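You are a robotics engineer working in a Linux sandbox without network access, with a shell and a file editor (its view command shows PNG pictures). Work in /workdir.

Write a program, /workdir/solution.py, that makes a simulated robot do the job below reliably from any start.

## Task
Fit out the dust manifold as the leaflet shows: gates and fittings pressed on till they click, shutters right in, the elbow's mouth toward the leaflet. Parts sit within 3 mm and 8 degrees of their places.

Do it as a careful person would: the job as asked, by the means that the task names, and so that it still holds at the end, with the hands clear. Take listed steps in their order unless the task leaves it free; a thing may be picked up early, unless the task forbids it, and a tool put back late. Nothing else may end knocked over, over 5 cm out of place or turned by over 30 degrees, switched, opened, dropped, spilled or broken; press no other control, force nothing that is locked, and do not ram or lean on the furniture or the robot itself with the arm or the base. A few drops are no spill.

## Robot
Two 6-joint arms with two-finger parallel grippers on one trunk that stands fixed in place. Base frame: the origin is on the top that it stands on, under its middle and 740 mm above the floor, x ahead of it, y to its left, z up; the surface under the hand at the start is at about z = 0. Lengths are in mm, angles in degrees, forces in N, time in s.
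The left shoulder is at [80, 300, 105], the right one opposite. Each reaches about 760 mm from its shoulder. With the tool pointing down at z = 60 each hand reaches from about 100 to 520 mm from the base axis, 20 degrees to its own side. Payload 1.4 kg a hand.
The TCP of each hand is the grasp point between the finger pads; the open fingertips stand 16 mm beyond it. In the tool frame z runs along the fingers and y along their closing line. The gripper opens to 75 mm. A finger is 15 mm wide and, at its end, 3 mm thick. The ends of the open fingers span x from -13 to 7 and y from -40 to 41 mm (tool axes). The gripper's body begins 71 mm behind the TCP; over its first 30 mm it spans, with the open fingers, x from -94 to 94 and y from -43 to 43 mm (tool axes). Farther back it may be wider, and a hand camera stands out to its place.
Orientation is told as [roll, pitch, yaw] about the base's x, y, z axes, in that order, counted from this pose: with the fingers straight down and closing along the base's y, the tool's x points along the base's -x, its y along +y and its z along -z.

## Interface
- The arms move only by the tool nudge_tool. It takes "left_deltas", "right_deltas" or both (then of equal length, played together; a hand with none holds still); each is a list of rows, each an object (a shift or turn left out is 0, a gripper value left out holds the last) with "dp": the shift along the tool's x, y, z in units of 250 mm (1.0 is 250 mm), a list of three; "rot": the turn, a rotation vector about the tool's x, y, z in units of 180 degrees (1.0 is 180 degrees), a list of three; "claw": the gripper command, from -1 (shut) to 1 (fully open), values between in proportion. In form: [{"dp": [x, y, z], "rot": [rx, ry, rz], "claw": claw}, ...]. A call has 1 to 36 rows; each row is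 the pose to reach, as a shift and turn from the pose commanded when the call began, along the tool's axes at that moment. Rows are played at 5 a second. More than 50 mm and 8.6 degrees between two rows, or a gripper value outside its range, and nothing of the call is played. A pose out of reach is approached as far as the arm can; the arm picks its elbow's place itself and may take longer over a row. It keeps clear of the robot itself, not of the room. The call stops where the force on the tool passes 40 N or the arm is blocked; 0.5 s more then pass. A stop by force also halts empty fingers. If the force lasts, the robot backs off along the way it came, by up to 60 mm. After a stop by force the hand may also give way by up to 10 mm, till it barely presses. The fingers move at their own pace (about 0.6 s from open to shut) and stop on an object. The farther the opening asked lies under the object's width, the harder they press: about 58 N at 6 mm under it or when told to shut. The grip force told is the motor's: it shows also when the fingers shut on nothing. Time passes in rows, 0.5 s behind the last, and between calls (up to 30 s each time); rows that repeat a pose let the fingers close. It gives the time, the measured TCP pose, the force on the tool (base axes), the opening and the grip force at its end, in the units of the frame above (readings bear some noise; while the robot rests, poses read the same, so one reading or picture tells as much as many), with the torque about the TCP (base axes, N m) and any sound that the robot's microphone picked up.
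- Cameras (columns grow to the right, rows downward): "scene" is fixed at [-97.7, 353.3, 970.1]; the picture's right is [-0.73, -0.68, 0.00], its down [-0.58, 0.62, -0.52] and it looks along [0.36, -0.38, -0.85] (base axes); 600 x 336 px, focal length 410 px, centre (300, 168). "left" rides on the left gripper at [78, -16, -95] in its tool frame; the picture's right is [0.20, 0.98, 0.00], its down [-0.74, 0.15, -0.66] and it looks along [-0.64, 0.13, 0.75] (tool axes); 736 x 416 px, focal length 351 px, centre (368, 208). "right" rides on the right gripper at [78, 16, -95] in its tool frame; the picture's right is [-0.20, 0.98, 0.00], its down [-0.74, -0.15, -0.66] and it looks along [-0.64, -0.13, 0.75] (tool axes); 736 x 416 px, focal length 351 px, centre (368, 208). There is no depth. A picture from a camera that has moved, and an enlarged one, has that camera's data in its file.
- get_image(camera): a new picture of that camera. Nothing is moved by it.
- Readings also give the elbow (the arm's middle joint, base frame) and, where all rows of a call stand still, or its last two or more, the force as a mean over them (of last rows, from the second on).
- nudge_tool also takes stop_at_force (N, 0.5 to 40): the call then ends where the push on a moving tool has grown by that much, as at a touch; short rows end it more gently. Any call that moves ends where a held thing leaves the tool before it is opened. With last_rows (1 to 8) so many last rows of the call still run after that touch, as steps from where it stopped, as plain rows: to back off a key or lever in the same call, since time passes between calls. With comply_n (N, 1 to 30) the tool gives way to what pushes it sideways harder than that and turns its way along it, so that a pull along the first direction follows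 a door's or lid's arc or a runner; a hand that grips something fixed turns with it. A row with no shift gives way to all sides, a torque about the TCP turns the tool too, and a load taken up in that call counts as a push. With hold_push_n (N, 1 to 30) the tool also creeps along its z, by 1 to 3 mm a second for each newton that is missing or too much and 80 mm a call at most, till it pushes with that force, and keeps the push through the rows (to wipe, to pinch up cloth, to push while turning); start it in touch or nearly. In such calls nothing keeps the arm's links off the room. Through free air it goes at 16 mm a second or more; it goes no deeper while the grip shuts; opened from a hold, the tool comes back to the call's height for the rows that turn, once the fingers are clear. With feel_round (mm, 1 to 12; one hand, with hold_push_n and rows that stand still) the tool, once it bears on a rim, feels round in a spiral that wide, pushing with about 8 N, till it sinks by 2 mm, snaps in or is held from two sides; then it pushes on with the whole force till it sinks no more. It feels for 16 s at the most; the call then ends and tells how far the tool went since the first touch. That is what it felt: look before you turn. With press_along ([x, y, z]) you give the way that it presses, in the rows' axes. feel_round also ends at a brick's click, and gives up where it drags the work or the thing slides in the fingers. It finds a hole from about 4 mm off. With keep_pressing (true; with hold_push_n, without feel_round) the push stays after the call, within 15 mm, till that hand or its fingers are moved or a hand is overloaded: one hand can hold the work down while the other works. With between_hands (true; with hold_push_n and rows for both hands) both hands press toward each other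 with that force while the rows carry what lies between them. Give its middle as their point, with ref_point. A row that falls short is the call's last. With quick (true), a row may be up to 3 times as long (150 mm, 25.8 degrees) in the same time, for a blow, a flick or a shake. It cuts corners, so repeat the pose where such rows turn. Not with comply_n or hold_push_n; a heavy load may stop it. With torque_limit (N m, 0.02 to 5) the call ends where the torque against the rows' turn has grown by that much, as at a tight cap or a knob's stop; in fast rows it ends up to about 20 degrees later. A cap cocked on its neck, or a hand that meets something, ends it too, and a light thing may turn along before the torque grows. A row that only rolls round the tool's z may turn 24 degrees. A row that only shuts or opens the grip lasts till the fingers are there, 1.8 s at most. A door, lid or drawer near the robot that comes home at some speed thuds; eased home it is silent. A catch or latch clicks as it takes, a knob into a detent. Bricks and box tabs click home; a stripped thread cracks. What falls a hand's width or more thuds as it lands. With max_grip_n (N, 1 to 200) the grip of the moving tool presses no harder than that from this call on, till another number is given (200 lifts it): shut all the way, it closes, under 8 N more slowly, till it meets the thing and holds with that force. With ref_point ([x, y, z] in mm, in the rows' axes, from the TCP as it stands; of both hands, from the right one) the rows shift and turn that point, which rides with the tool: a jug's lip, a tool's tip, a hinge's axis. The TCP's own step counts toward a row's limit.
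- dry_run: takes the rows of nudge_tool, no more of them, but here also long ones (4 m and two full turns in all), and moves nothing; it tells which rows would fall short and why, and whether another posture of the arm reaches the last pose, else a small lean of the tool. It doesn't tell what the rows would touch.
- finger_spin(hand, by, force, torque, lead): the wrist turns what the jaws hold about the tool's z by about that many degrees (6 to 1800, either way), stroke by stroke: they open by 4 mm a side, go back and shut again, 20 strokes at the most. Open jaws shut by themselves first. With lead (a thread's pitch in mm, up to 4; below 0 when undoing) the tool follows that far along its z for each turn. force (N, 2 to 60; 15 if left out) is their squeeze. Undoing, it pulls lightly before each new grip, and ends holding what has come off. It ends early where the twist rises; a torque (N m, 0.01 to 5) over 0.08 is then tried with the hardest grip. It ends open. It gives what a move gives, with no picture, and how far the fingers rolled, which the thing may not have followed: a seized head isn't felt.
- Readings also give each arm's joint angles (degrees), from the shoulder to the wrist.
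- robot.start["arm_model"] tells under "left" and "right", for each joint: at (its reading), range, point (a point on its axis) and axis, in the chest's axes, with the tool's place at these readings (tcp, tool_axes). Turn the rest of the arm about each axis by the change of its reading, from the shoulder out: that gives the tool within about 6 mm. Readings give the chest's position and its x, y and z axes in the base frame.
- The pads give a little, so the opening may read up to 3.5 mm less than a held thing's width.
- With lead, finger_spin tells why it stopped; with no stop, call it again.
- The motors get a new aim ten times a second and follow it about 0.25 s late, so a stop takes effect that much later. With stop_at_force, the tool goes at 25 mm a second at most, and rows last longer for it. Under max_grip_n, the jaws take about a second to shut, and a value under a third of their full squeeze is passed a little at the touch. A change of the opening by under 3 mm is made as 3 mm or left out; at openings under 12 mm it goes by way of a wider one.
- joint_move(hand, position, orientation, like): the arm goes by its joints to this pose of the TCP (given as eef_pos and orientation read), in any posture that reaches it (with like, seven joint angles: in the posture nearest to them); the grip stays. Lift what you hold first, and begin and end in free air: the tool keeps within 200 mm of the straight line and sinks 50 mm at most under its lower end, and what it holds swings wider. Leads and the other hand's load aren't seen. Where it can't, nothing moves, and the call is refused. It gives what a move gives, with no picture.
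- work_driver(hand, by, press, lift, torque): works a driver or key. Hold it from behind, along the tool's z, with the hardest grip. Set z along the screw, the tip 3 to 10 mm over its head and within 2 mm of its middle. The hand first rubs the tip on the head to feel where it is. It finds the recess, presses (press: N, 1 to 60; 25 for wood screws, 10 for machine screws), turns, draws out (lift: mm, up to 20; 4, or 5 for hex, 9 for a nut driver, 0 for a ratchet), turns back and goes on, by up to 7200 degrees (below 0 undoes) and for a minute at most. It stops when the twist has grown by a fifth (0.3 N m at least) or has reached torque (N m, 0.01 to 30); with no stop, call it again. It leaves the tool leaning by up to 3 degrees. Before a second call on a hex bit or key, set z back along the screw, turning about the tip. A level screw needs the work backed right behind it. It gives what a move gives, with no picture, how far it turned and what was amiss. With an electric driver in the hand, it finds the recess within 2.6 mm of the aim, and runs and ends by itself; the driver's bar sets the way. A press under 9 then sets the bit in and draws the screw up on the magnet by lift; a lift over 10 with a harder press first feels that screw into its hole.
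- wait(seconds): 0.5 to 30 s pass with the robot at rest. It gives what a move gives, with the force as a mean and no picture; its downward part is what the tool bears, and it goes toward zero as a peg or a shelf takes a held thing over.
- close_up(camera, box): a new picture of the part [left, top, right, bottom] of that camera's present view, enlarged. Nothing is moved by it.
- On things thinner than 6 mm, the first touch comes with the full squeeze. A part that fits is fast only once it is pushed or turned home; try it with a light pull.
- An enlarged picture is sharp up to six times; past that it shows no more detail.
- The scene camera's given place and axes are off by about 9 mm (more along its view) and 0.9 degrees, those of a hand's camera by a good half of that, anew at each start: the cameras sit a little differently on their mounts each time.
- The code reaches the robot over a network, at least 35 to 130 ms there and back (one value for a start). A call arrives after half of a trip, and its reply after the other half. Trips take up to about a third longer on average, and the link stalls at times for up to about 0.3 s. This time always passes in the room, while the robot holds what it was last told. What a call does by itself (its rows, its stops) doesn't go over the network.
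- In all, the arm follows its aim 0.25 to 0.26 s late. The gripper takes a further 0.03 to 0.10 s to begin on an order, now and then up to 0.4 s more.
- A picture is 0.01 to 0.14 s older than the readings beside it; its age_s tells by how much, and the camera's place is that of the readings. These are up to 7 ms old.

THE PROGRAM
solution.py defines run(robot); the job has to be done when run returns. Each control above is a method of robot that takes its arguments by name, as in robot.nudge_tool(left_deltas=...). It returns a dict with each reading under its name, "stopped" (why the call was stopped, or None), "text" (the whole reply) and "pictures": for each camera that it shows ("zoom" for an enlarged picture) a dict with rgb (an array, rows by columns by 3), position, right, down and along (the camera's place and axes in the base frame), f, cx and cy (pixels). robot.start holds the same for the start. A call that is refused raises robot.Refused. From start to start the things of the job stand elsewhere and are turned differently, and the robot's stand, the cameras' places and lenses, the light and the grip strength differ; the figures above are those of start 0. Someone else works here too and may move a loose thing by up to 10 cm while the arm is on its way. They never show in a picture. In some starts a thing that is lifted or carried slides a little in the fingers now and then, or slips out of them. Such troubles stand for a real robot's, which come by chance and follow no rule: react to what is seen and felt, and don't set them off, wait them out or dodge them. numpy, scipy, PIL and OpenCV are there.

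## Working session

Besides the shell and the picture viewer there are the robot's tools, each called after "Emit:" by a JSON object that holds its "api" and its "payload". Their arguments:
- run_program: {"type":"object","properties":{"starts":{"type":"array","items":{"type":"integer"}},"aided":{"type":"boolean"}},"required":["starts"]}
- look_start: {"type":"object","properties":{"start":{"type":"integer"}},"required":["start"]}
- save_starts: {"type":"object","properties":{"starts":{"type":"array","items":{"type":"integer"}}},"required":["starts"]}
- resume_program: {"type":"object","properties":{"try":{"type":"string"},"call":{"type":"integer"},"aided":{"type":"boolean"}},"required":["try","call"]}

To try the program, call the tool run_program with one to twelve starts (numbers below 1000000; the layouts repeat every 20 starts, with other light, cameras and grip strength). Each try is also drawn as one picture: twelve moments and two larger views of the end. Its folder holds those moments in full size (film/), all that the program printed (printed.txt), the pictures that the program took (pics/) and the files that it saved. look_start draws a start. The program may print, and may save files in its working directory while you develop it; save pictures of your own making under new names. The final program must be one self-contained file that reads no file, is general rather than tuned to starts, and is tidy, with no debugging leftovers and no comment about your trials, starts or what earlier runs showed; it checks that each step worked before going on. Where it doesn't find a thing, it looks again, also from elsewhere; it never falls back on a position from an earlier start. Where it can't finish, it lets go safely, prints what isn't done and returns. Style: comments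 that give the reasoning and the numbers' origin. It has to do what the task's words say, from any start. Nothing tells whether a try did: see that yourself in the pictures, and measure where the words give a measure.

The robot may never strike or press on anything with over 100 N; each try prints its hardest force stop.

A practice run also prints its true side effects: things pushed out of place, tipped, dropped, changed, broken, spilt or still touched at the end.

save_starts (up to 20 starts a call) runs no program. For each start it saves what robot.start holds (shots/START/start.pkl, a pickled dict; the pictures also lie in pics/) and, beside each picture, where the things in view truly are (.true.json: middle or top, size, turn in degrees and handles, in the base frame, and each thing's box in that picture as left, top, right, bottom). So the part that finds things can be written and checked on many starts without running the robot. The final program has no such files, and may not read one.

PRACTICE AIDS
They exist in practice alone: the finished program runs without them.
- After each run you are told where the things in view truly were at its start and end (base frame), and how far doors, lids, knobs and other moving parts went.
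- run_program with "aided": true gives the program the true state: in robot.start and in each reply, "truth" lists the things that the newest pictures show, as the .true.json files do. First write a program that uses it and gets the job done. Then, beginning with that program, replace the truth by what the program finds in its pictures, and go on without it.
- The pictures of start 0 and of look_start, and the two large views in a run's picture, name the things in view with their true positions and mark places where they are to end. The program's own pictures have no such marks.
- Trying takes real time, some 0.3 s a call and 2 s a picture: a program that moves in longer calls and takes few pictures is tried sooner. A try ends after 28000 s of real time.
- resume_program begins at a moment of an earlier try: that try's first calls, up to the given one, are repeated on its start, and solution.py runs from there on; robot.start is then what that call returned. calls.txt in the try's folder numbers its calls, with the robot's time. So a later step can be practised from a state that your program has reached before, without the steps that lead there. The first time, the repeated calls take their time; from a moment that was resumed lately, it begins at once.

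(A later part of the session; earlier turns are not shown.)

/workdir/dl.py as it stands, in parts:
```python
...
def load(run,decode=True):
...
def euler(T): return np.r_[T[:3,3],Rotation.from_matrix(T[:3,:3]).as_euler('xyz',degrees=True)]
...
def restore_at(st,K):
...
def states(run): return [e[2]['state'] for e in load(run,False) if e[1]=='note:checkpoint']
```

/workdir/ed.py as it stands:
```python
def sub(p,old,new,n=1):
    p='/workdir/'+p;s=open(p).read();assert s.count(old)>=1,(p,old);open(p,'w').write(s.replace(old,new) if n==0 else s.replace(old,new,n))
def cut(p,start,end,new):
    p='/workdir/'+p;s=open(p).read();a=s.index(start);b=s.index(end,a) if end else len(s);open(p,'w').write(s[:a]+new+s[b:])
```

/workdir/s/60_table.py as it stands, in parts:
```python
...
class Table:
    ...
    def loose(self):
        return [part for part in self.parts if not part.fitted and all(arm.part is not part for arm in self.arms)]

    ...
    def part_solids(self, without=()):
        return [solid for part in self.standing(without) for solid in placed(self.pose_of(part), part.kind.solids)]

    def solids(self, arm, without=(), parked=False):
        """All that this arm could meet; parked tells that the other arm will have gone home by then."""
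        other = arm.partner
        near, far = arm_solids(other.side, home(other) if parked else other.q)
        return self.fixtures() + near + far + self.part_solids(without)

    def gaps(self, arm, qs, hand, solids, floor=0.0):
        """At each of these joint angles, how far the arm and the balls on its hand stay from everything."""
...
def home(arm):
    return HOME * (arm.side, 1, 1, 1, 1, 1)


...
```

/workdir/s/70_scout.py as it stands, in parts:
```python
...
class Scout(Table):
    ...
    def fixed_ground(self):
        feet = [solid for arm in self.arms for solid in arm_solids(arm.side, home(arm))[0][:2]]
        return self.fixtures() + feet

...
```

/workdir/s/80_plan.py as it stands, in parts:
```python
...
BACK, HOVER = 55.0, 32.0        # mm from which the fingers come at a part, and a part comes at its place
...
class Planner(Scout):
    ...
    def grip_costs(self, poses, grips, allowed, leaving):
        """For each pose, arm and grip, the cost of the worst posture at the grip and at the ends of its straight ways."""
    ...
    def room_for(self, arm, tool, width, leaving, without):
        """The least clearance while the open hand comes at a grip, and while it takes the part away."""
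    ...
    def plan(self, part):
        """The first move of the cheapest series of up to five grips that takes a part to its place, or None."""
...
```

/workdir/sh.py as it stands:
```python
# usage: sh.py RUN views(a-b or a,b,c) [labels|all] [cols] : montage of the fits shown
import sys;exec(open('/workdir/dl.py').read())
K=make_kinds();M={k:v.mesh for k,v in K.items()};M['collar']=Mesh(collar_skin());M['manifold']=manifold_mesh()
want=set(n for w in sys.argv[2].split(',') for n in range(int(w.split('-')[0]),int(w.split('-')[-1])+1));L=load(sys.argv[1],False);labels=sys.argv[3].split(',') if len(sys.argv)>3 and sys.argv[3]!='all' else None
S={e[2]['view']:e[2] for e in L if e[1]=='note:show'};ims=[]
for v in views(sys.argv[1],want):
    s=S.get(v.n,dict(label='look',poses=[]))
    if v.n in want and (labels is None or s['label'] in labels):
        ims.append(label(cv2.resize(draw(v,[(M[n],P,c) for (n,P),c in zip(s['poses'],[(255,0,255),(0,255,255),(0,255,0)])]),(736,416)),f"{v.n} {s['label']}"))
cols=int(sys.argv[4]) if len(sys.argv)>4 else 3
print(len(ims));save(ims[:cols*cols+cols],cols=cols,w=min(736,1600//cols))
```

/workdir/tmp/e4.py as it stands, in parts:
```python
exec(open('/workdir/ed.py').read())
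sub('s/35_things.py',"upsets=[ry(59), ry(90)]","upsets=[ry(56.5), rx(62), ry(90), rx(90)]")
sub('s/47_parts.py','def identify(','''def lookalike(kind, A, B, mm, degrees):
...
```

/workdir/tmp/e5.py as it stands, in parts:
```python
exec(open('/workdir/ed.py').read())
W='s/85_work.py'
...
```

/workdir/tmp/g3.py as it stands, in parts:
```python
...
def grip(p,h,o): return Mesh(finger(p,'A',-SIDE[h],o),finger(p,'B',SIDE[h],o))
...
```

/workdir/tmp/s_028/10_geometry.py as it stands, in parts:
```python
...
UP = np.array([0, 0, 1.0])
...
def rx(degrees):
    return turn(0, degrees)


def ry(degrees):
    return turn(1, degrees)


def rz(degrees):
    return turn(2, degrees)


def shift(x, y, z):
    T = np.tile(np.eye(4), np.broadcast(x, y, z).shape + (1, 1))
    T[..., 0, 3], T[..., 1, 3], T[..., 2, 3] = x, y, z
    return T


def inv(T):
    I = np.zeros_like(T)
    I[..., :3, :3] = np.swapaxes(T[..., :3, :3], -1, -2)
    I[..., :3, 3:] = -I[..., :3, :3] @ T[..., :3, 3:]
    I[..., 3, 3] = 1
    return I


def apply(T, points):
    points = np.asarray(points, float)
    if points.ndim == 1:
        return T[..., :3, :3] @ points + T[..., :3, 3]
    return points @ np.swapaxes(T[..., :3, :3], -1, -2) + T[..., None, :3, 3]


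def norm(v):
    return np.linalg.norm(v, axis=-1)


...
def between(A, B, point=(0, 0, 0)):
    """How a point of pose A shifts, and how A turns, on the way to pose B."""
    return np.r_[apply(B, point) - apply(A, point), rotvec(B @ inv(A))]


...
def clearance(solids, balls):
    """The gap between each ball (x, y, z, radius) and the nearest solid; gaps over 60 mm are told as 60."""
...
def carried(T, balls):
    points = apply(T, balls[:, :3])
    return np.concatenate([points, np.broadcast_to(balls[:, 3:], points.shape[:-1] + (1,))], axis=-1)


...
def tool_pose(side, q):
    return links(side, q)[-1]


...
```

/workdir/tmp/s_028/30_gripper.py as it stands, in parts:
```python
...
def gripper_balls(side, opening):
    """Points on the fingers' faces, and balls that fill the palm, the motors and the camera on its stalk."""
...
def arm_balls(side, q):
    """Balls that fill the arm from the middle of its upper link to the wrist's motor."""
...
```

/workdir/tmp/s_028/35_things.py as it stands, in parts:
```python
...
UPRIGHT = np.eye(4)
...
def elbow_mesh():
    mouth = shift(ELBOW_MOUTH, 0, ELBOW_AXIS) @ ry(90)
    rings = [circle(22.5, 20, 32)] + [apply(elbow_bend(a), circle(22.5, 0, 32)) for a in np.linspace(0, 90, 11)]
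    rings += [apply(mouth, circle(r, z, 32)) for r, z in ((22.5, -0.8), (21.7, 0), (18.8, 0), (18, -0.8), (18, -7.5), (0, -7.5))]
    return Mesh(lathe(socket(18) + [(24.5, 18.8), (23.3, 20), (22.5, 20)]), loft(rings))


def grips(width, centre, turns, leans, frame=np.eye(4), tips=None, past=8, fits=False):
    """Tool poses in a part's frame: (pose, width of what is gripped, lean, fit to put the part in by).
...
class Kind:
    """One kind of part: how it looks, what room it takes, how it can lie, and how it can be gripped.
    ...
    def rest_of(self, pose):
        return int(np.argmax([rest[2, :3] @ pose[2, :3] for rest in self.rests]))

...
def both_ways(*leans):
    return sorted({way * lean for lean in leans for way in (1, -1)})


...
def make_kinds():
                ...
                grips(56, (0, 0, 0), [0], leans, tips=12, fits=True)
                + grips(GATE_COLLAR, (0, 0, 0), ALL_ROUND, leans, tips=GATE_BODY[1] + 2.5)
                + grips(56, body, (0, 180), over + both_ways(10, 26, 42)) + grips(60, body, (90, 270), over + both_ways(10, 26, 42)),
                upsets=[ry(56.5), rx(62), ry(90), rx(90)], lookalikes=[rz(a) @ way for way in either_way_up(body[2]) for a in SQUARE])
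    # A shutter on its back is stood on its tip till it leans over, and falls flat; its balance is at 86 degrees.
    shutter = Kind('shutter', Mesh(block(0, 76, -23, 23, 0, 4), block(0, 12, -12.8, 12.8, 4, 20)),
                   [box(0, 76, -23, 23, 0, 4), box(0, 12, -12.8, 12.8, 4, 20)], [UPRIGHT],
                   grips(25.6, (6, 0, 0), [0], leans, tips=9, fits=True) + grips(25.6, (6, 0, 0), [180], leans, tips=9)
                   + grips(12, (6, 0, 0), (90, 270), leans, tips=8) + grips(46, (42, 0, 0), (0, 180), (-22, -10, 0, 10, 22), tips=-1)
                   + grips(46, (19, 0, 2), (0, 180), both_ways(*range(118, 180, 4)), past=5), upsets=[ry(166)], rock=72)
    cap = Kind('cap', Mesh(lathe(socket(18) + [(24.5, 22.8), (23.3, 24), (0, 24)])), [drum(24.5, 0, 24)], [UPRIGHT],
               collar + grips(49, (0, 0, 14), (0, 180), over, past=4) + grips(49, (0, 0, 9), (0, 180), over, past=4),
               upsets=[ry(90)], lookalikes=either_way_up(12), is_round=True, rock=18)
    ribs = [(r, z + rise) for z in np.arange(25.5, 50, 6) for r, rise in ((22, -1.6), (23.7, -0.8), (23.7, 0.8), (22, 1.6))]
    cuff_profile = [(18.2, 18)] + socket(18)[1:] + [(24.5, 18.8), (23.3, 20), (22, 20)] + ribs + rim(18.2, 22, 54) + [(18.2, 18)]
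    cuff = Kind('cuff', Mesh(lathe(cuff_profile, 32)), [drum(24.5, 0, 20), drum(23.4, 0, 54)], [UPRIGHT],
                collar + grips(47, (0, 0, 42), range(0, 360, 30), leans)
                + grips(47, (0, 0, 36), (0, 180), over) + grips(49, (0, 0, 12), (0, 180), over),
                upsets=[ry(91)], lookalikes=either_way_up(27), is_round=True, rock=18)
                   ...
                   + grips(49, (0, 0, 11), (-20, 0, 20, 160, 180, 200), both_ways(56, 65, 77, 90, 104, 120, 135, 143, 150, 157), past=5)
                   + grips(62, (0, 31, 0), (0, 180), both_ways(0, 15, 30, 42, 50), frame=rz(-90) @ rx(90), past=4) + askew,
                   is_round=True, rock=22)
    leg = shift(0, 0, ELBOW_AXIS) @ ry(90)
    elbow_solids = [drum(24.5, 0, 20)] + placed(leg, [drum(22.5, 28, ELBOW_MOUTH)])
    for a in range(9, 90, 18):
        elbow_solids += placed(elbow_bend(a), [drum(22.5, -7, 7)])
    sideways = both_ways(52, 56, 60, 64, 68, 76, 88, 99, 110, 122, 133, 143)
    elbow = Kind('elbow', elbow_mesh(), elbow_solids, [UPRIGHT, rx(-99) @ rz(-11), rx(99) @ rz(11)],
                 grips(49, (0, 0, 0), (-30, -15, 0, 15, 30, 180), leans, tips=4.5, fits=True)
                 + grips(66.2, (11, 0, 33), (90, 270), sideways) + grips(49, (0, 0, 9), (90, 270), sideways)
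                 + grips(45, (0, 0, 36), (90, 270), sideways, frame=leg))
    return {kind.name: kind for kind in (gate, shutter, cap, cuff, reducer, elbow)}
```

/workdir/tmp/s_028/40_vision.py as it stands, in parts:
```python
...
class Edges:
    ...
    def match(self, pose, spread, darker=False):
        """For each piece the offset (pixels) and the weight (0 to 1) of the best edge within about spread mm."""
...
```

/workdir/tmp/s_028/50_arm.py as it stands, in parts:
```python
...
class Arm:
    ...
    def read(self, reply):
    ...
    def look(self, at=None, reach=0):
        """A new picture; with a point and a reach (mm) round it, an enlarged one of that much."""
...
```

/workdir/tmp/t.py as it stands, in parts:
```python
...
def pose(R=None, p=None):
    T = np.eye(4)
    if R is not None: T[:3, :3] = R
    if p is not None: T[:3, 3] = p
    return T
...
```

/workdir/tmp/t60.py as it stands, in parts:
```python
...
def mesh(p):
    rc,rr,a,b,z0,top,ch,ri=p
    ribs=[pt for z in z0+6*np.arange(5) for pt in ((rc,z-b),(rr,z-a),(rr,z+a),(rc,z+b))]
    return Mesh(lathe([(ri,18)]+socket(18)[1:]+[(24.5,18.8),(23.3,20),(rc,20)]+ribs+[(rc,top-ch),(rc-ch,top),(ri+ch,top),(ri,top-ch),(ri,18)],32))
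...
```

View /workdir/runs/031_start36/film.png

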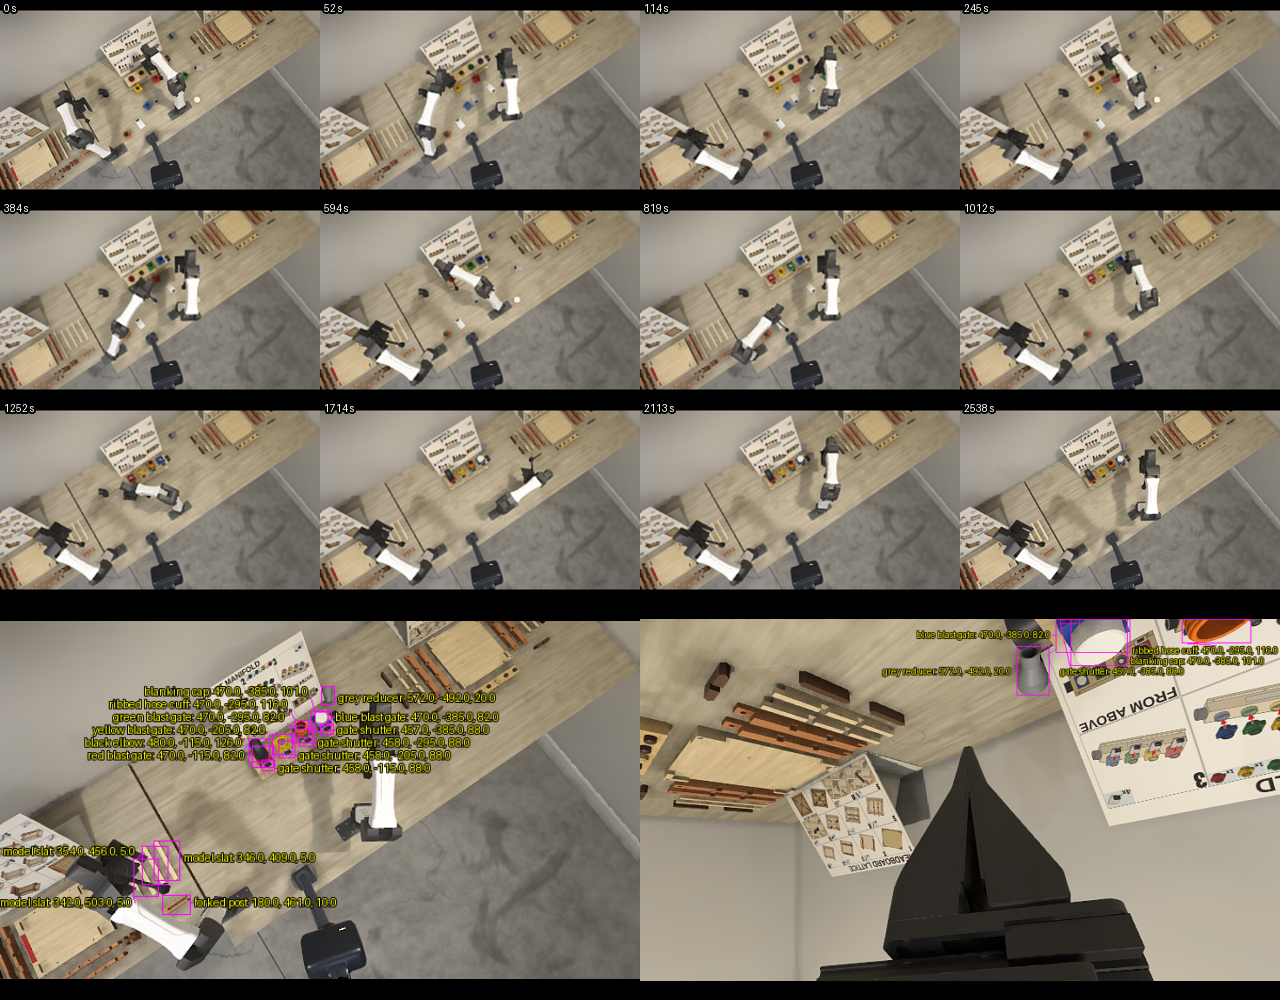

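```bash
cd /workdir && export OMP_NUM_THREADS=1 OPENBLAS_NUM_THREADS=1 && grep -A12 "^\[857\] refind" runs/031_start76/debug.txt | cut -c1-190; python3 sh.py 031_start76 857-880 all 3; cat > tmp/t94.py <<'E'
exec(open('/workdir/dl.py').read())
# lateral error (tool y) of the part at the second look of each grasp
import re
rows=[]
for d in sorted(glob.glob('runs/031*')+glob.glob('runs/028*')):
    run=os.path.basename(d);L=load(run,False);look={e[0]:e[2] for e in L if e[1]=='note:look'};S={e[2]['view']:e[2] for e in L if e[1]=='note:show'}
    T=open(d+'/debug.txt').read().split('\n')
    for i,l in enumerate(T):
        m=re.match(r'== (\w+) (\w+) (\w+) lean (\S+) width (\S+) to',l)
        if m and 'refind' in T[i+1] and 'refind' in T[i+2]:
            a,b=(int(re.match(r'\[(\d+)',T[i+j]).group(1)) for j in (1,2))
            P=S[a]['poses'][0][1];P2=S[b]['poses'][0][1];q=float(T[i+2].split(']')[2].split()[1])
            rows.append((run,b,m.group(2),float(m.group(5)),P,P2,look[a]['tool'],look[b]['tool'],q))
pickle.dump(rows,open('tmp/appr.pkl','wb'))
E
python3 tmp/t94.py; cat > tmp/t95.py <<'E'
exec(open('/workdir/dl.py').read())
K=make_kinds();R=pickle.load(open('tmp/appr.pkl','rb'));E=[]
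for run,b,k,w,P,P2,Ta,Tb,q in R:
    kind=K[k];G=P@kind.grip[kind.width==w]@shift(0,0,-14);ch=np.array([between(Tb,g,(0,0,14)) for g in G]);ch[:,3:]*=2
    g=G[np.argmin(norm(ch))];e=(inv(g)@Tb@shift(0,0,14))[:3,3]-(0,0,14)
    d=between(P,P2,kind.mesh.middle)[:3]@g[:3,:3]
    E.append((w,*e,*d,q))
    if w==66.2 or q<.33: print(run,b,k,w,e.round(1),d.round(1),q)
E=np.array(E);print(len(E),np.percentile(np.abs(E[:,1:7]),[50,90,98],axis=0))
E
python3 tmp/t95.py | tail -50
```

```text
[857] refind black elbow [-2.55  0.8   1.17 -0.29 -0.08  0.59] 0.66 0.68 220 [124, 124]
[859] refind black elbow [ 0.55  0.93 -0.33  0.23 -0.63  0.45] 0.69 0.71 196 [110, 110]
   run [-0.31  2.12 -0.2   0.78 -0.03 -0.29] lag [ 0.6   1.36 -0.92 -1.07 -0.95 -0.51]
   run [ 0.76  0.14  1.22  0.53 -0.52 -0.34] lag [ 0.55  1.44 -1.13 -1.1  -0.61  0.97]
  width 49.2 49.0 grip off [ 1.25 -0.93  0.27  0.27  0.23 -0.74]
[866] in hand [ 3.72  1.63 -0.35  1.48  0.05  2.68] 0.71 0.70 198 93 49.2
[871] in hand [ 2.73 -0.61  1.79 -1.08 -6.12 -0.29] 0.76 0.73 205 105 48.9
  put down 4 [-0.36  1.96 17.48 -0.78  0.84  0.3 ] lag [ 0.16  3.07  0.98 -3.91 -0.11 -0.13] [-1.7  4.3 10.7]
[878] refind black elbow [-14.62 -17.45  12.94   0.14   0.02  -0.49] 0.03 0.02 225 [-26, -24]
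[878] SETBACK the black elbow is not where it was
[878] checkpoint step
== grey reducer right lean 142 width 53 to None [ 211.82  127.62   28.61 -180.     76.   -125.3 ] from [ 674.7  -564.63   28.45  179.62   76.46  112.93]
[943] refind grey reducer [-0.85  0.81  3.02 -0.1  -0.02  0.2 ] 0.55 0.45 384 [91, 90]
5
028_start18 566 elbow 66.2 [-3.1  0.3 -0.6] [ 0.5  0.3 -0.3] 0.7
028_start19 629 elbow 66.2 [-3.3  0.8  2.8] [ 0.5 -0.9 -0.6] 0.64
028_start27 453 shutter 25.6 [-1.5  1.9 -0.9] [-0.2 -0.3 -1.2] 0.09
028_start27 637 elbow 66.2 [-0.9 -0.6  1.3] [ 1.8 -0.4  0.3] 0.66
028_start29 634 elbow 66.2 [-2.3  0.8  0.5] [ 0.  -0.5  0.1] 0.57
028_start30 579 elbow 66.2 [-0.4 -0.7 -1.8] [-0.5  0.2  0.2] 0.68
028_start31 607 elbow 66.2 [3.3 0.4 3.5] [-0.8 -0.8  0.4] 0.58
028_start31 635 elbow 66.2 [-1.5  0.1 -0. ] [0.  1.8 1. ] 0.62
028_start33 852 elbow 66.2 [ 0.3  0.7 -1.5] [ 0.3 -0.3  0.1] 0.6
028_start34 507 elbow 66.2 [ 0.3  0.3 -0.3] [-0.1 -0.4  0.4] 0.57
028_start38 558 elbow 66.2 [-5.1  2.2 -0.9] [-0.   0.6 -0.4] 0.7
028_start39 698 elbow 66.2 [-2.7  1.   2.1] [-0.  -0.6 -0.7] 0.64
028_start39 805 elbow 66.2 [-0.5 -0.4  0.1] [ 0.3  0.7 -0.4] 0.56
028_start47 716 elbow 66.2 [-1.1 -0.1  0.6] [ 0.8 -0.3 -0.5] 0.68
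028_start47 829 elbow 66.2 [-0.   2.2 -1.6] [-0.4 -0.3 -0.3] 0.58
028_start47 852 elbow 66.2 [-1.5  0.1  0.1] [0.1 0.5 0.2] 0.68
031_start13 842 elbow 49.0 [ 2.7 -0.4  0.2] [ 0.2 -1.1 -0.7] 0.19
031_start13 869 elbow 66.2 [ 7.4 -8.7 -3.9] [18.  -8.2  6. ] 0.23
031_start13 879 elbow 66.2 [  8.7 -14.5   4.1] [-4.3 -8.5  0.9] 0.64
031_start13 1052 elbow 66.2 [-0.3 -0.7  1. ] [-0.9 -0.8 -0. ] 0.69
031_start13 1097 elbow 66.2 [-1.6  1.1 -1.6] [0.1 0.6 0. ] 0.55
031_start13 1122 elbow 66.2 [-1.4  0.7  0.2] [ 0.2 -0.2  0.9] 0.66
031_start15 611 elbow 66.2 [ 10.1 -10.6  -4.6] [ 1.7 -6.7  2.2] 0.15
031_start15 622 elbow 66.2 [-2.3 -2.2 -3.3] [ 7.8 -4.  -0.3] 0.19
031_start15 1540 elbow 66.2 [-2.2  1.2  1.6] [ 0.5 -0.6 -0.5] 0.66
031_start15 1615 elbow 66.2 [-0.2  1.8  0.9] [-0.4 -0.2  0.3] 0.64
031_start55 590 elbow 66.2 [-3.9  1.4  3. ] [-0.2 -0.9 -0.7] 0.67
031_start57 628 elbow 66.2 [ 2.4 -0.7 -1.2] [ 0.3 -0.9 -0.2] 0.57
031_start62 640 elbow 66.2 [-2.1 -1.2 -0.8] [0.7 0.3 0.1] 0.62
031_start66 1011 elbow 66.2 [ 1.  -0.1 -0.6] [-0.5  0.   0.3] 0.56
031_start79 592 elbow 66.2 [-2.9 -0.4  0.4] [-0.5 -1.2 -1. ] 0.62
031_start96 922 elbow 66.2 [-1.5 -0.1  0.3] [ 0.1 -0.2 -0.1] 0.65
031_start96 995 elbow 49.0 [-5.  -2.6 -0.2] [-2.5 -0.2  2.7] 0.32
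031_start96 1085 elbow 66.2 [-0.3 -1.1 -1. ] [-0.  -0.5  0.1] 0.64
474 [[1.07 1.12 0.83 0.42 0.42 0.36]
 [2.68 2.84 2.14 1.16 1.14 1.07]
 [4.99 4.81 3.85 2.37 1.71 2.22]]
```

View /workdir/tmp/m.png

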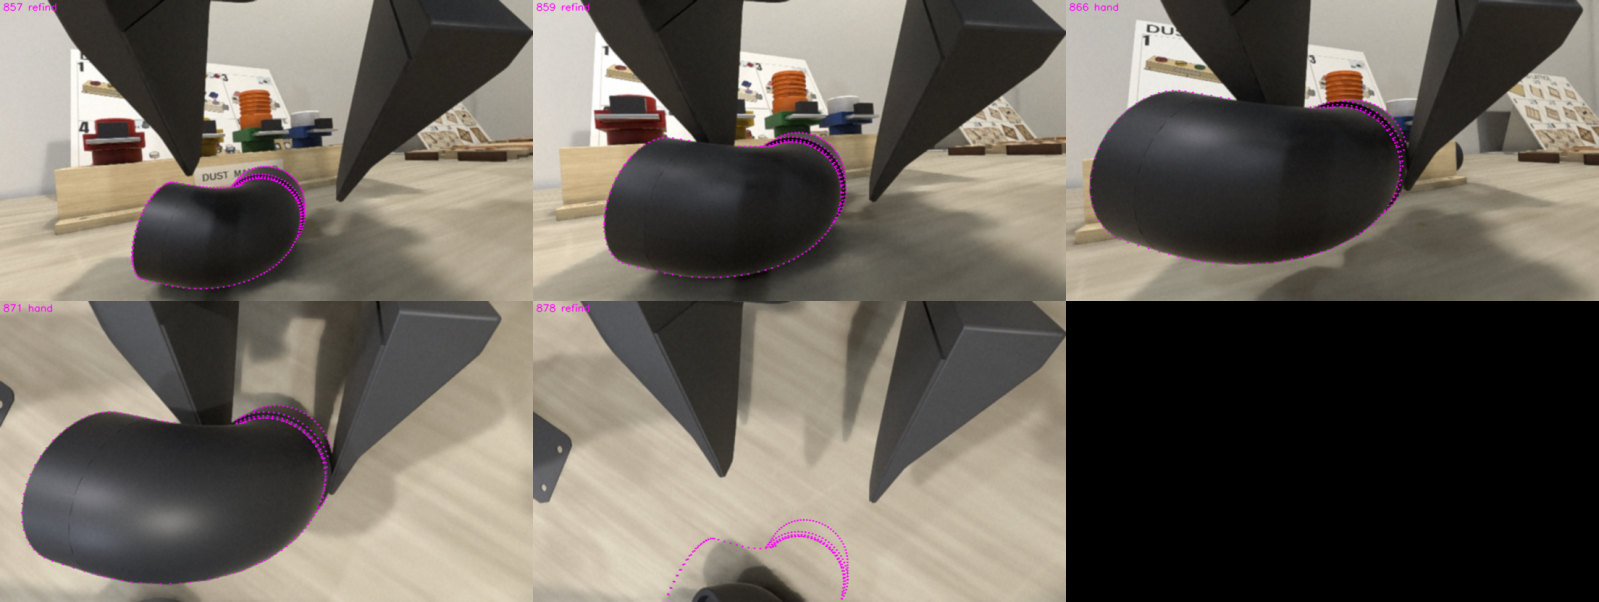

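```bash
cd /workdir && export OMP_NUM_THREADS=1 OPENBLAS_NUM_THREADS=1 && cat s/30_gripper.py; grep -n "def arm_solids" -A32 s/10_geometry.py s/20_mesh.py | cut -d- -f3- | head -50; cat > tmp/t96.py <<'E'
exec(open('/workdir/dl.py').read())
K=make_kinds();L=load('031_start76',False);st=[s for s in states('031_start76') if s['n']<=857][-1];S=restore_at(st,K);a=S.arms[0];S.arms[1].bare=home(S.arms[1])
for n,name,kw,r in L:
    if 866<=n<=878 and name=='note:play':
        q=kw['bare']+a.offset;T=tool_pose(1,q);b=carried(T,gripper_balls(1,49));i=np.argmin(b[:,2]-b[:,3])
        print(n,euler(T).round(1),'q',q.round(),'lag',kw['lag'],'F',kw['force'],'low',(b[i,2]-b[i,3]).round(1),gripper_balls(1,49)[i].round(),'gap',S.gaps(a,q,gripper_balls(1,49),S.solids(a,[S.parts[8]]),-60).round(1),'arm low',(lambda B:(B[...,2]-B[...,3]).min())(arm_balls(1,q[None])).round())
    if 866<=n<=878 and r.get('truth'): print('   ',n,[(t['centre'],t.get('tilt')) for t in r['truth'] if 'elbow' in t['name']])
E
python3 tmp/t96.py | cut -c1-230
```

```text
# ---------------------------------------------------------------------------------------------
# The gripper in the tool's frame, as measured in its own and in the other hand's camera. The
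# right gripper is the mirror image of the left.

FINGER_BACK = np.array([(-63, -94), (-60, -94), (-52, -74.3), (-40, -54.7), (-25, -39.3), (-10, -24.6),
                        (5, -14.0), (16, -3.7)])        # (z, x) along the edge that is far from the camera


def finger_rings(side, opening, near):
    """Cross sections of the finger that is nearer to the camera, or of the other one."""
    base = [(-63, 24.2), (-54.5, 23.6)] if near else [(-60.5, 21.8), (-47.9, 20.8)]
    outer = np.array(base + [(-12.1, 7.1), (16, 2.7)])
    rings = []
    for z in sorted(set(outer[:, 0]) | set(FINGER_BACK[2:, 0])):
        x0, x1 = np.interp(z, *FINGER_BACK.T), np.interp(z, [-60, 16], [9.3, 7])
        y0, y1 = np.interp(z, [-52, -10], [3.7, 0]), np.interp(z, *outer.T)
        y2 = min(y1, y0 + np.interp(z, [-60, -50, 16], [21, 9, 2]))
        ring = np.array([(x0, y0, z), (x1, y0, z), (x1, y1, z), (x0, y2, z)]) + (0, opening / 2, 0)
        rings.append((ring * (1, -1, 1))[::-1] if near == (side > 0) else ring)
    return rings


def finger_skins(side, opening):
    return [loft(finger_rings(side, opening, near), caps=True) for near in (True, False)]


def gripper_skins(side, opening):
    """All of the gripper that its camera can see: the fingers, the far finger's rack and the palm."""
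    rack = sorted((side * (opening / 2 - 37), side * (opening / 2 + 26)))
    return finger_skins(side, opening) + [block(-94, 11, *rack, -72, -60), block(-90, 4, -46, 46, -100, -68)]


def gripper_balls(side, opening):
    """Points on the fingers' faces, and balls that fill the palm, the motors and the camera on its stalk."""
    balls = []
    for z in (16, 11, 5, -3, -12, -25, -40, -52, -62):
        x0 = np.interp(z, *FINGER_BACK.T)
        faces = np.interp(z, [-52, -10], [3.7, 0]), np.interp(z, [-54, -12, 16], [24, 7.1, 2.7])
        balls += [(x, s * (y + opening / 2), z, 0) for x in np.linspace(x0, 7.5, int(2 - x0 / 11))
                  for y in faces for s in (1, -1)]
    balls += [(x, y, -74, 12) for x in (-80, -55, -30, -5) for y in (-32, 0, 32)]
    balls += [(-44, 0, z, 33) for z in (-100, -135, -170)] + [(-82, 0, -100, 20)]
    balls += [(86, -18 * side, -105, 18)] + [(x, -x / 5 * side, x / 8 - 118, 10) for x in (0, 20, 40, 60)]
    return np.array(balls, float)


def arm_balls(side, q):
    """Balls that fill the arm from the middle of its upper link to the wrist's motor."""
    _, upper, fore, wrist = links(side, q)[:4]
    return np.concatenate([
        carried(upper, np.array([(0, 0, z, 45.0) for z in (110, 160, 210, 264)])),
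        carried(fore, np.array([(x, 0, 60, 42.0) for x in (20, 75, 130, 185, 245)])),
        carried(wrist, np.array([(0, 0, -40, 36.0), (62, 0, -74, 42.0), (55, 0, -30, 30.0)]))], axis=-2)


def arm_solids(side, q):
    """Solids round an arm: its foot and upper link, as wide as dry_run keeps the hand off them, and the rest."""
    _, upper, fore, wrist, _, _, tool = links(side, q)
    near = placed(shift(60, 300 * side, 0), [drum(50, 0, 140), box(-35, 40, -110, 110, 0, 66)])
    near += placed(upper, [drum(48, -45, 300)])
    far = placed(fore, [box(-35, 280, -45, 45, -35, 100)]) + placed(wrist, [box(-40, 105, -45, 45, -115, 35)])
    return near, far + placed(tool, [box(-100, 20, -62, 62, -205, 16), box(20, 105, -40, 40, -125, -85)])


    866 [([255.0, -175.0, 52.0], 99)]
    867 [([256.0, -176.0, 84.0], 102)]
867 [ 285.8 -189.8   95.7  167.5   50.   140.1] q [-74.  36.  73.  32.  37.  27.] lag [ 0.39 -1.75 -1.39  0.77 -0.51  0.65] F [-0.3  0.6 -1. ] low 75.2 [  86.  -18. -105.   18.] gap [52.5] arm low 149.0
    868 [([190.0, -91.0, 69.0], 69)]
868 [ 224.8 -104.    67.1 -170.6    9.1  167.4] q [-64.  31.  78.  58.   1.  50.] lag [ 0.37 -2.09  0.75  0.99 -0.72  0.87] F [ 0.7 -2.5 -0.4] low 46.0 [ 8. 27. 16.  0.] gap [60.] arm low 154.0
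    869 [([141.0, 9.0, 96.0], 23)]
869 [ 164.1    7.    75.5 -176.4  -37.1 -157.5] q [-46.  19. 108.  64. -36.  66.] lag [ 0.67 -1.58  0.87  1.08 -1.55  0.94] F [ 1.2 -0.4 -0.6] low 59.2 [-4. 27. 16.  0.] gap [60.] arm low 127.0
    870 [([141.0, 8.0, 69.0], 20)]
870 [ 161.1    8.7   46.5  175.6  -39.6 -152.2] q [-46.  26. 108.  64. -36.  66.] lag [ 0.71  0.6  -0.79  0.98 -1.18  0.64] F [-1.2  1.5  0. ] low 30.3 [ -4. -27.  16.   0.] gap [60.] arm low 85.0
    871 [([141.0, 8.0, 69.0], 20)]
    872 [([143.0, 12.0, 68.0], 14)]
872 [ 160.1   12.    44.7  176.4  -45.3 -151.8] q [-44.  28. 109.  65. -41.  62.] lag [ 0.63  1.28  0.42  1.27 -1.5  -1.33] F [-0.1  0.   0.3] low 19.2 [-94. -48. -62.   0.] gap [60.] arm low 65.0
    873 [([143.0, 12.0, 56.0], 13)]
873 [ 159.2   12.1   32.1  176.1  -45.9 -151.6] q [-44.  30. 110.  62. -41.  62.] lag [ 0.59  1.68  0.72 -1.69 -1.09 -1.13] F [-0.2  0.   4.4] low 5.4 [-94. -48. -62.   0.] gap [60.] arm low 51.0
    874 [([144.0, 13.0, 58.0], 12)]
874 [ 160.2   12.    33.6  177.3  -47.3 -152.1] q [-43.  30. 110.  62. -43.  61.] lag [ 0.16  3.07  0.98 -3.91 -0.11 -0.13] F [-1.7  4.3 10.7] low 4.9 [-94. -48. -62.   0.] gap [60.] arm low 48.0
    875 [([144.0, 13.0, 58.0], 12)]
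875 [ 160.3   12.    34.5  177.2  -47.4 -152. ] q [-43.  30. 110.  62. -43.  61.] lag [-0.02  0.03  0.11 -0.27  0.07  0.02] F [ 1.4 -0.7  1.3] low 5.6 [-94. -48. -62.   0.] gap [60.] arm low 49.0
    876 [([70.0, -12.0, 26.0], 123)]
876 [ 159.    13.4   35.7  176.2  -47.6 -151.3] q [-43.  30. 110.  63. -43.  61.] lag [-0.01  0.1   0.11 -0.93 -0.01  0.01] F [0.1 0.4 0.8] low 6.0 [-94. -48. -62.   0.] gap [60.] arm low 49.0
    877 [([70.0, -12.0, 26.0], 123)]
877 [ 198.6   29.3   70.5  177.1  -47.5 -151.7] q [-37.  31. 100.  77. -40.  53.] lag [ 0.36  1.43 -1.23  1.24  0.89 -0.82] F [-1.3  1.2  0.4] low 41.4 [-94. -48. -62.   0.] gap [60.] arm low 79.0
    878 [([70.0, -12.0, 26.0], 123)]
```

```bash
cd /workdir && export OMP_NUM_THREADS=1 OPENBLAS_NUM_THREADS=1 && grep -n "LOWEST\|HIGHEST" s/10_geometry.py | head -3; cat > tmp/t97.py <<'E'
exec(open('/workdir/dl.py').read())
K=make_kinds()
for run,name,n in (('031_start36','grey reducer',900),('031_start64','steel shutter',440),('031_start76','black elbow',1500)):
    sts=[s for s in states(run) if s['n']<=n]
    for st in sts[::-1]:
        S=restore_at(st,K);p=[p for p in S.loose() if str(p)==name][0]
        if p.pose is not None: break
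    else:
        print(run,'no pose');continue
    print(run,st['n'],euler(p.pose).round(),'mid',apply(p.pose,p.kind.mesh.middle).round(),'manifold',euler(S.manifold).round())
    print(' leaflet',[ (np.round(euler(s[0]) if np.shape(s[0])==(4,4) else 0),s[1:]) for s in S.leaflet])
    print(' part clearance',clearance(S.fixed_ground(),carried(p.pose,p.kind.balls)).min())
    k=p.kind;rest=k.rest_of(p.pose);c=S.grip_costs(p.pose[None],k.grip,k.can_take[rest],HOVER*UP)[0];N=len(k.grip)
    for g in np.flatnonzero(np.isfinite(c))[:40]:
        print('  ',S.arms[g//N].name,k.width[g%N],k.lean[g%N],c[g].round(1),S.room_for(S.arms[g//N],p.pose@k.grip[g%N],k.width[g%N],HOVER*UP,[p]).round(1),end=';')
    print()
E
python3 tmp/t97.py | cut -c1-1200
```

```text
146:LOWEST = np.array([-148.0, -88, 21, -88, -88, -118])      # the elbow is kept short of straight, which is 14
147:HIGHEST = np.array([148.0, 118, 175, 88, 88, 118])
031_start36 733 [ 674. -558.   30.  180.   76.  113.] mid [ 686. -585.   23.] manifold [ 493. -225.    0.    0.    0.    4.]
 leaflet [(array([213., -11.,  63.,  -0.,  30.,   2.]), ((76.5, 214.0, 195.0, 0),))]
 part clearance 60.0
   right 49 157 2.8 -36.3;   right 53 146 5.5 12.5;   right 53 150 1.5 2.3;   right 53 142 2.6 13.2;   right 53 146 1.2 3.5;   right 53 150 1.1 -2.7;
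031_start64 434 [ 124. -324.    1.    0.    1.   -5.] mid [ 162. -327.   10.] manifold [420.   0.   0.   0.   0.   0.]
 leaflet [(array([204.,   5.,  63.,   0.,  30.,   1.]), ((76.5, 214.0, 195.0, 0),))]
 part clearance 16.333095653196253
   left 12.0 45 1.1 -52.5;   right 25.6 -40 1.5 -25.1;   right 25.6 -32 1.4 -34.4;   right 25.6 -22 1.3 -48.0;   right 25.6 -12 1.3 -62.9;   right 25.6 0 1.5 -61.9;   right 12.0 -40 1.3 -26.8;   right 12.0 -40 1.3 -18.9;   right 12.0 -32 1.4 -31.3;   right 12.0 -32 1.3 -16.1;   right 12.0 -22 1.6 -35.9;   right 12.0 -22 1.3 -23.9;   right 12.0 -12 1.5 -30.1;   right 12.0 0 2.1 -36.6;   right 46.0 -22 1.2 -19.4;   right 46.0 -10 1.2 -39.7;   right 46.0 0 1.3 -59.7;   right 46.0 10 1.6 -64.6;
031_start76 852 [ 299. -195.   27.  -99.  -12.   57.] mid [ 274. -166.   23.] manifold [ 494. -227.    0.    0.    0.    4.]
 leaflet [(array([213., -11.,  63.,  -0.,  30.,   2.]), ((76.5, 214.0, 195.0, 0),))]
 part clearance 60.0
   left 66.2 -68 1.1 48.9;   left 66.2 -64 1.1 45.4;   left 66.2 -60 1.1 42.1;   left 66.2 -56 1.1 40.1;   left 66.2 -52 1.1 33.6;   left 49.0 -68 3.8 43.4;   left 49.0 -64 1.3 46.6;   left 49.0 -60 1.1 45.1;   left 49.0 -56 1.1 40.9;   left 49.0 -52 1.1 38.0;   left 45.0 -68 1.1 50.0;   left 45.0 -64 1.1 50.0;   left 45.0 -60 1.1 50.0;   left 45.0 -56 1.1 50.0;   left 45.0 -52 1.1 50.0;   left 45.0 76 2.4 50.0;   right 66.2 -99 1.1 50.0;   right 66.2 -88 1.2 50.0;   right 66.2 -76 1.2 50.0;   right 66.2 -68 1.2 50.0;   right 66.2 -64 1.2 50.0;   right 66.2 -60 1.3 50.0;   right 66.2 -56 1.5 50.0;   right 66.2 -52 1.9 50.0;   right 66.2 60 1.2 27.2;   right 66.2 64 1.2 25.5;   right 66.2 68 1.2 23.8;   right 66.2 76 1.2 28.7;   right 66.2 88 1.3 38.2;   right 66.2 99 1.7 49.6;   right 49.0 -122 1.3 6.1;   right 49.0 -110 1.2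 38.8;   right 49.0 -99 1.1 50.0;   right 49.0 -88 1.2 50.0;   right 49.0 -76 1.2 50.0;   right 49.0 -68 1.2 50.0;   right 49.0 -64 1.2 50.0;   right 49.0 -60 1.2 50.0;   right 49.0 -56 1.3 49.4;   right 49.0 -52 1.5 50.0;
```

```bash
cd /workdir && cat s/10_geometry.py | sed -n 70,190p; cat s/45_manifold.py | sed -n 38,66p
```

```text
    return Rotation.from_matrix(T[..., :3, :3]).as_rotvec(degrees=True)


def twist(change, pivot):
    """The motion that turns by the rotation vector change[3:] about the pivot and shifts by change[:3]."""
    T = np.eye(4)
    T[:3, :3] = Rotation.from_rotvec(change[3:], degrees=True).as_matrix()
    T[:3, 3] = pivot + change[:3] - T[:3, :3] @ pivot
    return T


def between(A, B, point=(0, 0, 0)):
    """How a point of pose A shifts, and how A turns, on the way to pose B."""
    return np.r_[apply(B, point) - apply(A, point), rotvec(B @ inv(A))]


def heading(v):
    return np.degrees(np.arctan2(v[..., 1], v[..., 0]))


def wrapped(degrees):
    return (degrees + 180) % 360 - 180


# ---------------------------------------------------------------------------------------------
# Solids, for keeping clear of things: (frame, half sizes in x, y, z, rounding about z).

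def box(x0, x1, y0, y1, z0, z1):
    return shift((x0 + x1) / 2, (y0 + y1) / 2, (z0 + z1) / 2), ((x1 - x0) / 2, (y1 - y0) / 2, (z1 - z0) / 2, 0)


def drum(radius, z0, z1):
    return shift(0, 0, (z0 + z1) / 2), (0, 0, (z1 - z0) / 2, radius)


def placed(T, solids):
    return [(T @ frame, size) for frame, size in solids]


def clearance(solids, balls):
    """The gap between each ball (x, y, z, radius) and the nearest solid; gaps over 60 mm are told as 60."""
    flat = balls.reshape(-1, 4)
    gap = np.full(len(flat), 60.0)
    for frame, (a, b, c, rounding) in solids:
        near = np.flatnonzero(norm(flat[:, :3] - frame[:3, 3]) - flat[:, 3] < 60 + np.hypot(np.hypot(a, b) + rounding, c))
        if len(near):
            p = np.abs((flat[near, :3] - frame[:3, 3]) @ frame[:3, :3]) - (a, b, c)
            out = np.maximum(p, 0)
            side = np.hypot(out[:, 0], out[:, 1]) + np.minimum(np.maximum(p[:, 0], p[:, 1]), 0) - rounding
            d = np.hypot(np.maximum(side, 0), out[:, 2]) + np.minimum(np.maximum(side, p[:, 2]), 0)
            gap[near] = np.minimum(gap[near], d - flat[near, 3])
    return gap.reshape(balls.shape[:-1])


def screened(solids, eye, points):
    """Which lines of sight pass through one of the solids, each taken as a box."""
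    hit = np.zeros(np.broadcast(eye[..., 0], points[..., 0]).shape, bool)
    for frame, (a, b, c, rounding) in solids:
        half = np.array([a + 0.9 * rounding, b + 0.9 * rounding, c])
        start, way = (eye - frame[:3, 3]) @ frame[:3, :3], (points - eye) @ frame[:3, :3] + 1e-9
        t0, t1 = (-half - start) / way, (half - start) / way
        hit |= np.maximum(np.minimum(t0, t1).max(-1), 0) < np.minimum(np.maximum(t0, t1).min(-1), 1)
    return hit


def carried(T, balls):
    points = apply(T, balls[:, :3])
    return np.concatenate([points, np.broadcast_to(balls[:, 3:], points.shape[:-1] + (1,))], axis=-1)


# ---------------------------------------------------------------------------------------------
# The arms' links. Lengths and ranges are those of robot.start["arm_model"]; side is 1 for the
# left arm and -1 for the right, and the six angles count the same way on both.

DOWN = np.diag([-1.0, 1.0, -1.0, 1.0])          # the tool pointing straight down
JOINT_AXES = (2, 1, 1, 1, 0, 2)
LOWEST = np.array([-148.0, -88, 21, -88, -88, -118])      # the elbow is kept short of straight, which is 14
HIGHEST = np.array([148.0, 118, 175, 88, 88, 118])


def links(side, q):
    """The frames behind each of the six joints, and the tool's."""
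    q = np.moveaxis(np.asarray(q, float), -1, 0)
    base = shift(60, 300 * side, 105) @ rz(q[0])
    upper = base @ shift(20, 0, 0) @ ry(q[1])
    fore = upper @ shift(0, 0, 264) @ ry(q[2] - 90)
    wrist = fore @ shift(245, 0, 60) @ ry(q[3] - 90)
    knuckle = wrist @ shift(0, 0, -74) @ rx(q[4])
    hand = knuckle @ rz(q[5])
    return base, upper, fore, wrist, knuckle, hand, hand @ DOWN @ shift(44, 0, 166.3)


def tool_pose(side, q):
    return links(side, q)[-1]


def joint_angles(side, T):
    """The joint angles that put the tool at T, elbow up; NaN where it is out of reach."""
    w = apply(T, (-44, 0, -166.3)) - (60, 300 * side, 105)
    swing = heading(w)
    M = rz(-swing) @ T @ DOWN
    pitch = np.arctan2(M[..., 0, 2], M[..., 2, 2])
    r, z = np.hypot(w[..., 0], w[..., 1]) - 20 + 74 * np.sin(pitch), w[..., 2] + 74 * np.cos(pitch)
    upper, fore = 264.0, np.hypot(245, 60)
    cosine = (r * r + z * z - upper ** 2 - fore ** 2) / (2 * upper * fore)
    bend = np.arccos(np.where(np.abs(cosine) <= 1, cosine, np.nan))
    lift = np.arctan2(r, z) - np.arctan2(fore * np.sin(bend), upper + fore * np.cos(bend))
    elbow = bend + np.arctan2(60, 245)
    rest = [lift, elbow, pitch + np.pi - lift - elbow, np.arcsin(np.clip(-M[..., 1, 2], -1, 1)),
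            np.arctan2(M[..., 1, 0], M[..., 1, 1])]
    return np.stack([swing] + [np.degrees(a) for a in rest], axis=-1)


def jacobian(side, q, point):
    """Shift (mm) and turn (degrees) of a point that rides on the tool, per degree of each joint."""
    frames = links(side, q)
    axes = np.array([frame[:3, k] for frame, k in zip(frames, JOINT_AXES)])
    arms = np.array([point - frame[:3, 3] for frame in frames[:6]])
    return np.r_[np.radians(np.cross(axes, arms)).T, axes.T]


    if row is None:
        return None
    which, pixels = [k for k, _ in row], np.array([uv for _, uv in row])
    pivot = apply(guess, COLLARS.mean(0))

    def misfit(change):
        return np.r_[(view.project(apply(twist(change, pivot) @ guess, COLLARS[which])) - pixels).ravel() / 1.5,
                     change / (30, 30, 30, 4, 4, 4)]
    guess = twist(least_squares(misfit, np.zeros(6), loss='soft_l1').x, pivot) @ guess
    # Collars in a row don't tell the roll about that row, so several rolls are tried.
    starts = [guess @ twist(np.array([0, 0, 0, 0, roll, 0.0]), COLLARS.mean(0)) for roll in (0, -3.5, 3.5, -7, 7)]
    return best_fit(view, mesh, guess, (8, 8, 8, 6, 6, 4), (3, 2, 1.4, 1, 0.7, 0.5, 0.4), starts=starts, hops=12)


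def find_leaflet(fits):
    """The leaflet's pose in the manifold's frame, from the manifold's fits. It is 420 x 306 mm and leans back."""
    spots = [(0, y, z, 0, np.sign(y), 0) for y in (-210, 210) for z in range(15, 300, 25)]
    spots = np.array(spots + [(0, y, z, 0, 0, np.sign(z - 1)) for z in (0, 306) for y in range(-190, 200, 38)], float)
    x, y, yaw = (a.ravel() for a in np.meshgrid(range(50, 115, 3), range(-90, 90, 3), range(-5, 6)))
    poses, total = shift(x, y, 0) @ rz(yaw) @ ry(30), 0
    for fit in fits:
        # Paper is brighter than wood and wall, above all in blue.
        view, blue = fit.view, np.log(fit.view.image[..., 2] + 6)
        uv = [view.project(apply(fit.pose @ poses, spots[:, :3] + mm * spots[:, 3:])) for mm in (-3, 3, 7)]
        step = view.lookup(blue, uv[0]) - np.maximum(view.lookup(blue, uv[1]), view.lookup(blue, uv[2]))
        total = total + (np.clip(step, -0.15, 0.15) * view.shows(uv[1])).sum(1)
    return poses[np.argmax(total)]
```

```bash
cd /workdir && export OMP_NUM_THREADS=1 OPENBLAS_NUM_THREADS=1 && cat > tmp/e.py <<'E'
exec(open('/workdir/ed.py').read())
sub('s/35_things.py', """    elbow = Kind('elbow', elbow_mesh(), elbow_solids, [UPRIGHT, rx(-99) @ rz(-11), rx(99) @ rz(11)],
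                 grips(49, (0, 0, 0), (-30, -15, 0, 15, 30, 180), leans, tips=4.5, fits=True)
                 + grips(66.2, (11, 0, 33), (90, 270), sideways) + grips(49, (0, 0, 9), (90, 270), sideways)
                 + grips(45, (0, 0, 36), (90, 270), sideways, frame=leg))
""", """    # A fall may leave the elbow on the back of its bend, mouths up, and rolled more or less to either side.
    on_back = [ry(-tilt) @ rz(way * roll) for tilt, roll in ((123, 17), (113, 49), (126, 61)) for way in (1, -1)]
    elbow = Kind('elbow', elbow_mesh(), elbow_solids, [UPRIGHT, rx(-99) @ rz(-11), rx(99) @ rz(11)],
                 grips(49, (0, 0, 0), (-30, -15, 0, 15, 30, 180), leans, tips=4.5, fits=True)
                 + grips(66.2, (11, 0, 33), (90, 270), sideways) + grips(49, (0, 0, 9), (90, 270), sideways)
                 + grips(45, (0, 0, 36), (90, 270), sideways, frame=leg)
                 + grips(49, (0, 0, 9), (0, 55, 125, 180, 235, 305), both_ways(56, 64, 76, 92, 110, 128, 146)), upsets=on_back)
""")
sub('s/35_things.py', """ + grips(46, (42, 0, 0), (0, 180), (-22, -10, 0, 10, 22), tips=-1)
""", """ + grips(46, (42, 0, 0), (0, 180), (-22, -10, 0, 10, 22), tips=-1)
                   + grips(46, (64, 0, 0), (0, 180), (-40, -30, -15, 0, 15, 30, 40), tips=-1)
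""")
E
python3 tmp/e.py; cat > tmp/t98.py <<'E'
exec(open('/workdir/dl.py').read())
K=make_kinds();k=K['elbow']
print(len(k.grip),[(np.round(r[2,:3],2),int(k.can_take[i].sum()),int(k.can_put[i].sum())) for i,r in enumerate(k.rests)])
rng=np.random.default_rng(0);st=[s for s in states('031_start15') if s['n']<=700][-1]
for rest in range(len(k.rests)):
    out=[]
    for j in range(6):
        S=restore_at(st,K);p=S.parts[8]
        while True:
            p.pose=shift(rng.uniform(200,560),rng.uniform(-400,450),0)@rz(rng.uniform(0,360))@k.rests[rest]
            if clearance(S.fixed_ground()+S.part_solids([p]),carried(p.pose,k.balls)).min()>15: break
        p.failed=[];t=time.time();m=S.plan(p)
        out.append(None if m is None else (round(m.cost),m.width,int(k.lean[m.choice%len(k.grip)]),k.rest_of(m.target),round(time.time()-t,1)))
    print(rest,str(out).replace('np.float64',''))
E
python3 tmp/t98.py | cut -c1-900
```

```text
176 [(array([0., 0., 1.]), 42, 74), (array([ 0.19, -0.97, -0.16]), 88, 94), (array([ 0.19,  0.97, -0.16]), 88, 94), (array([ 0.8 , -0.25, -0.54]), 18, 22), (array([ 0.8 ,  0.25, -0.54]), 18, 22), (array([ 0.6 , -0.69, -0.39]), 32, 32), (array([ 0.6 ,  0.69, -0.39]), 32, 32), (array([ 0.39, -0.71, -0.59]), 55, 60), (array([ 0.39,  0.71, -0.59]), 55, 60)]
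0 [(6, (49.0), -22, 0, 0.1), (4, (66.2), 52, 0, 0.1), (4, (49.0), -12, 0, 0.1), (2, (49.0), 22, 0, 0.0), (3, (49.0), 22, 0, 0.0), (2, (49.0), 22, 0, 0.0)]
1 [(4, (49.0), -52, 0, 0.1), (7, (45.0), 99, 1, 0.2), (4, (66.2), 64, 0, 0.1), (4, (66.2), 60, 0, 0.1), (4, (66.2), -52, 0, 0.1), (5, (49.0), -52, 0, 0.1)]
2 [(4, (49.0), -52, 0, 0.1), (7, (45.0), -64, 2, 0.2), (4, (49.0), -52, 0, 0.1), (4, (49.0), -52, 0, 0.1), (7, (49.0), -64, 2, 0.4), (4, (49.0), -52, 0, 0.2)]
3 [None, None, None, None, None, None]
4 [None, None, None, None, None, None]
5 [(7, (45.0), 88, 1, 0.1), (7, (45.0), 88, 1, 0.1), (7, (45.0), 88, 1, 0.1), (7, (45.0), -52, 1, 0.2), (7, (45.0), 99, 1, 0.1), (7, (49.0), 146, 1, 0.1)]
6 [(7, (49.0), 146, 2, 0.2), (7, (45.0), -68, 2, 0.2), (7, (45.0), -68, 2, 0.2), (7, (45.0), -68, 2, 0.2), (7, (45.0), 99, 2, 0.3), (7, (49.0), 146, 2, 0.2)]
7 [(7, (49.0), -110, 1, 0.2), (7, (49.0), -133, 1, 0.2), (7, (66.2), -99, 1, 0.2), (7, (66.2), 99, 1, 0.1), (7, (66.2), 122, 1, 0.1), (7, (66.2), -99, 1, 0.2)]
8 [(7, (49.0), -110, 2, 0.1), (7, (49.0), -76, 2, 0.2), (7, (49.0), 146, 2, 0.2), (7, (49.0), -110, 2, 0.2), (7, (49.0), -110, 2, 0.1), (7, (66.2), -99, 2, 0.2)]
```

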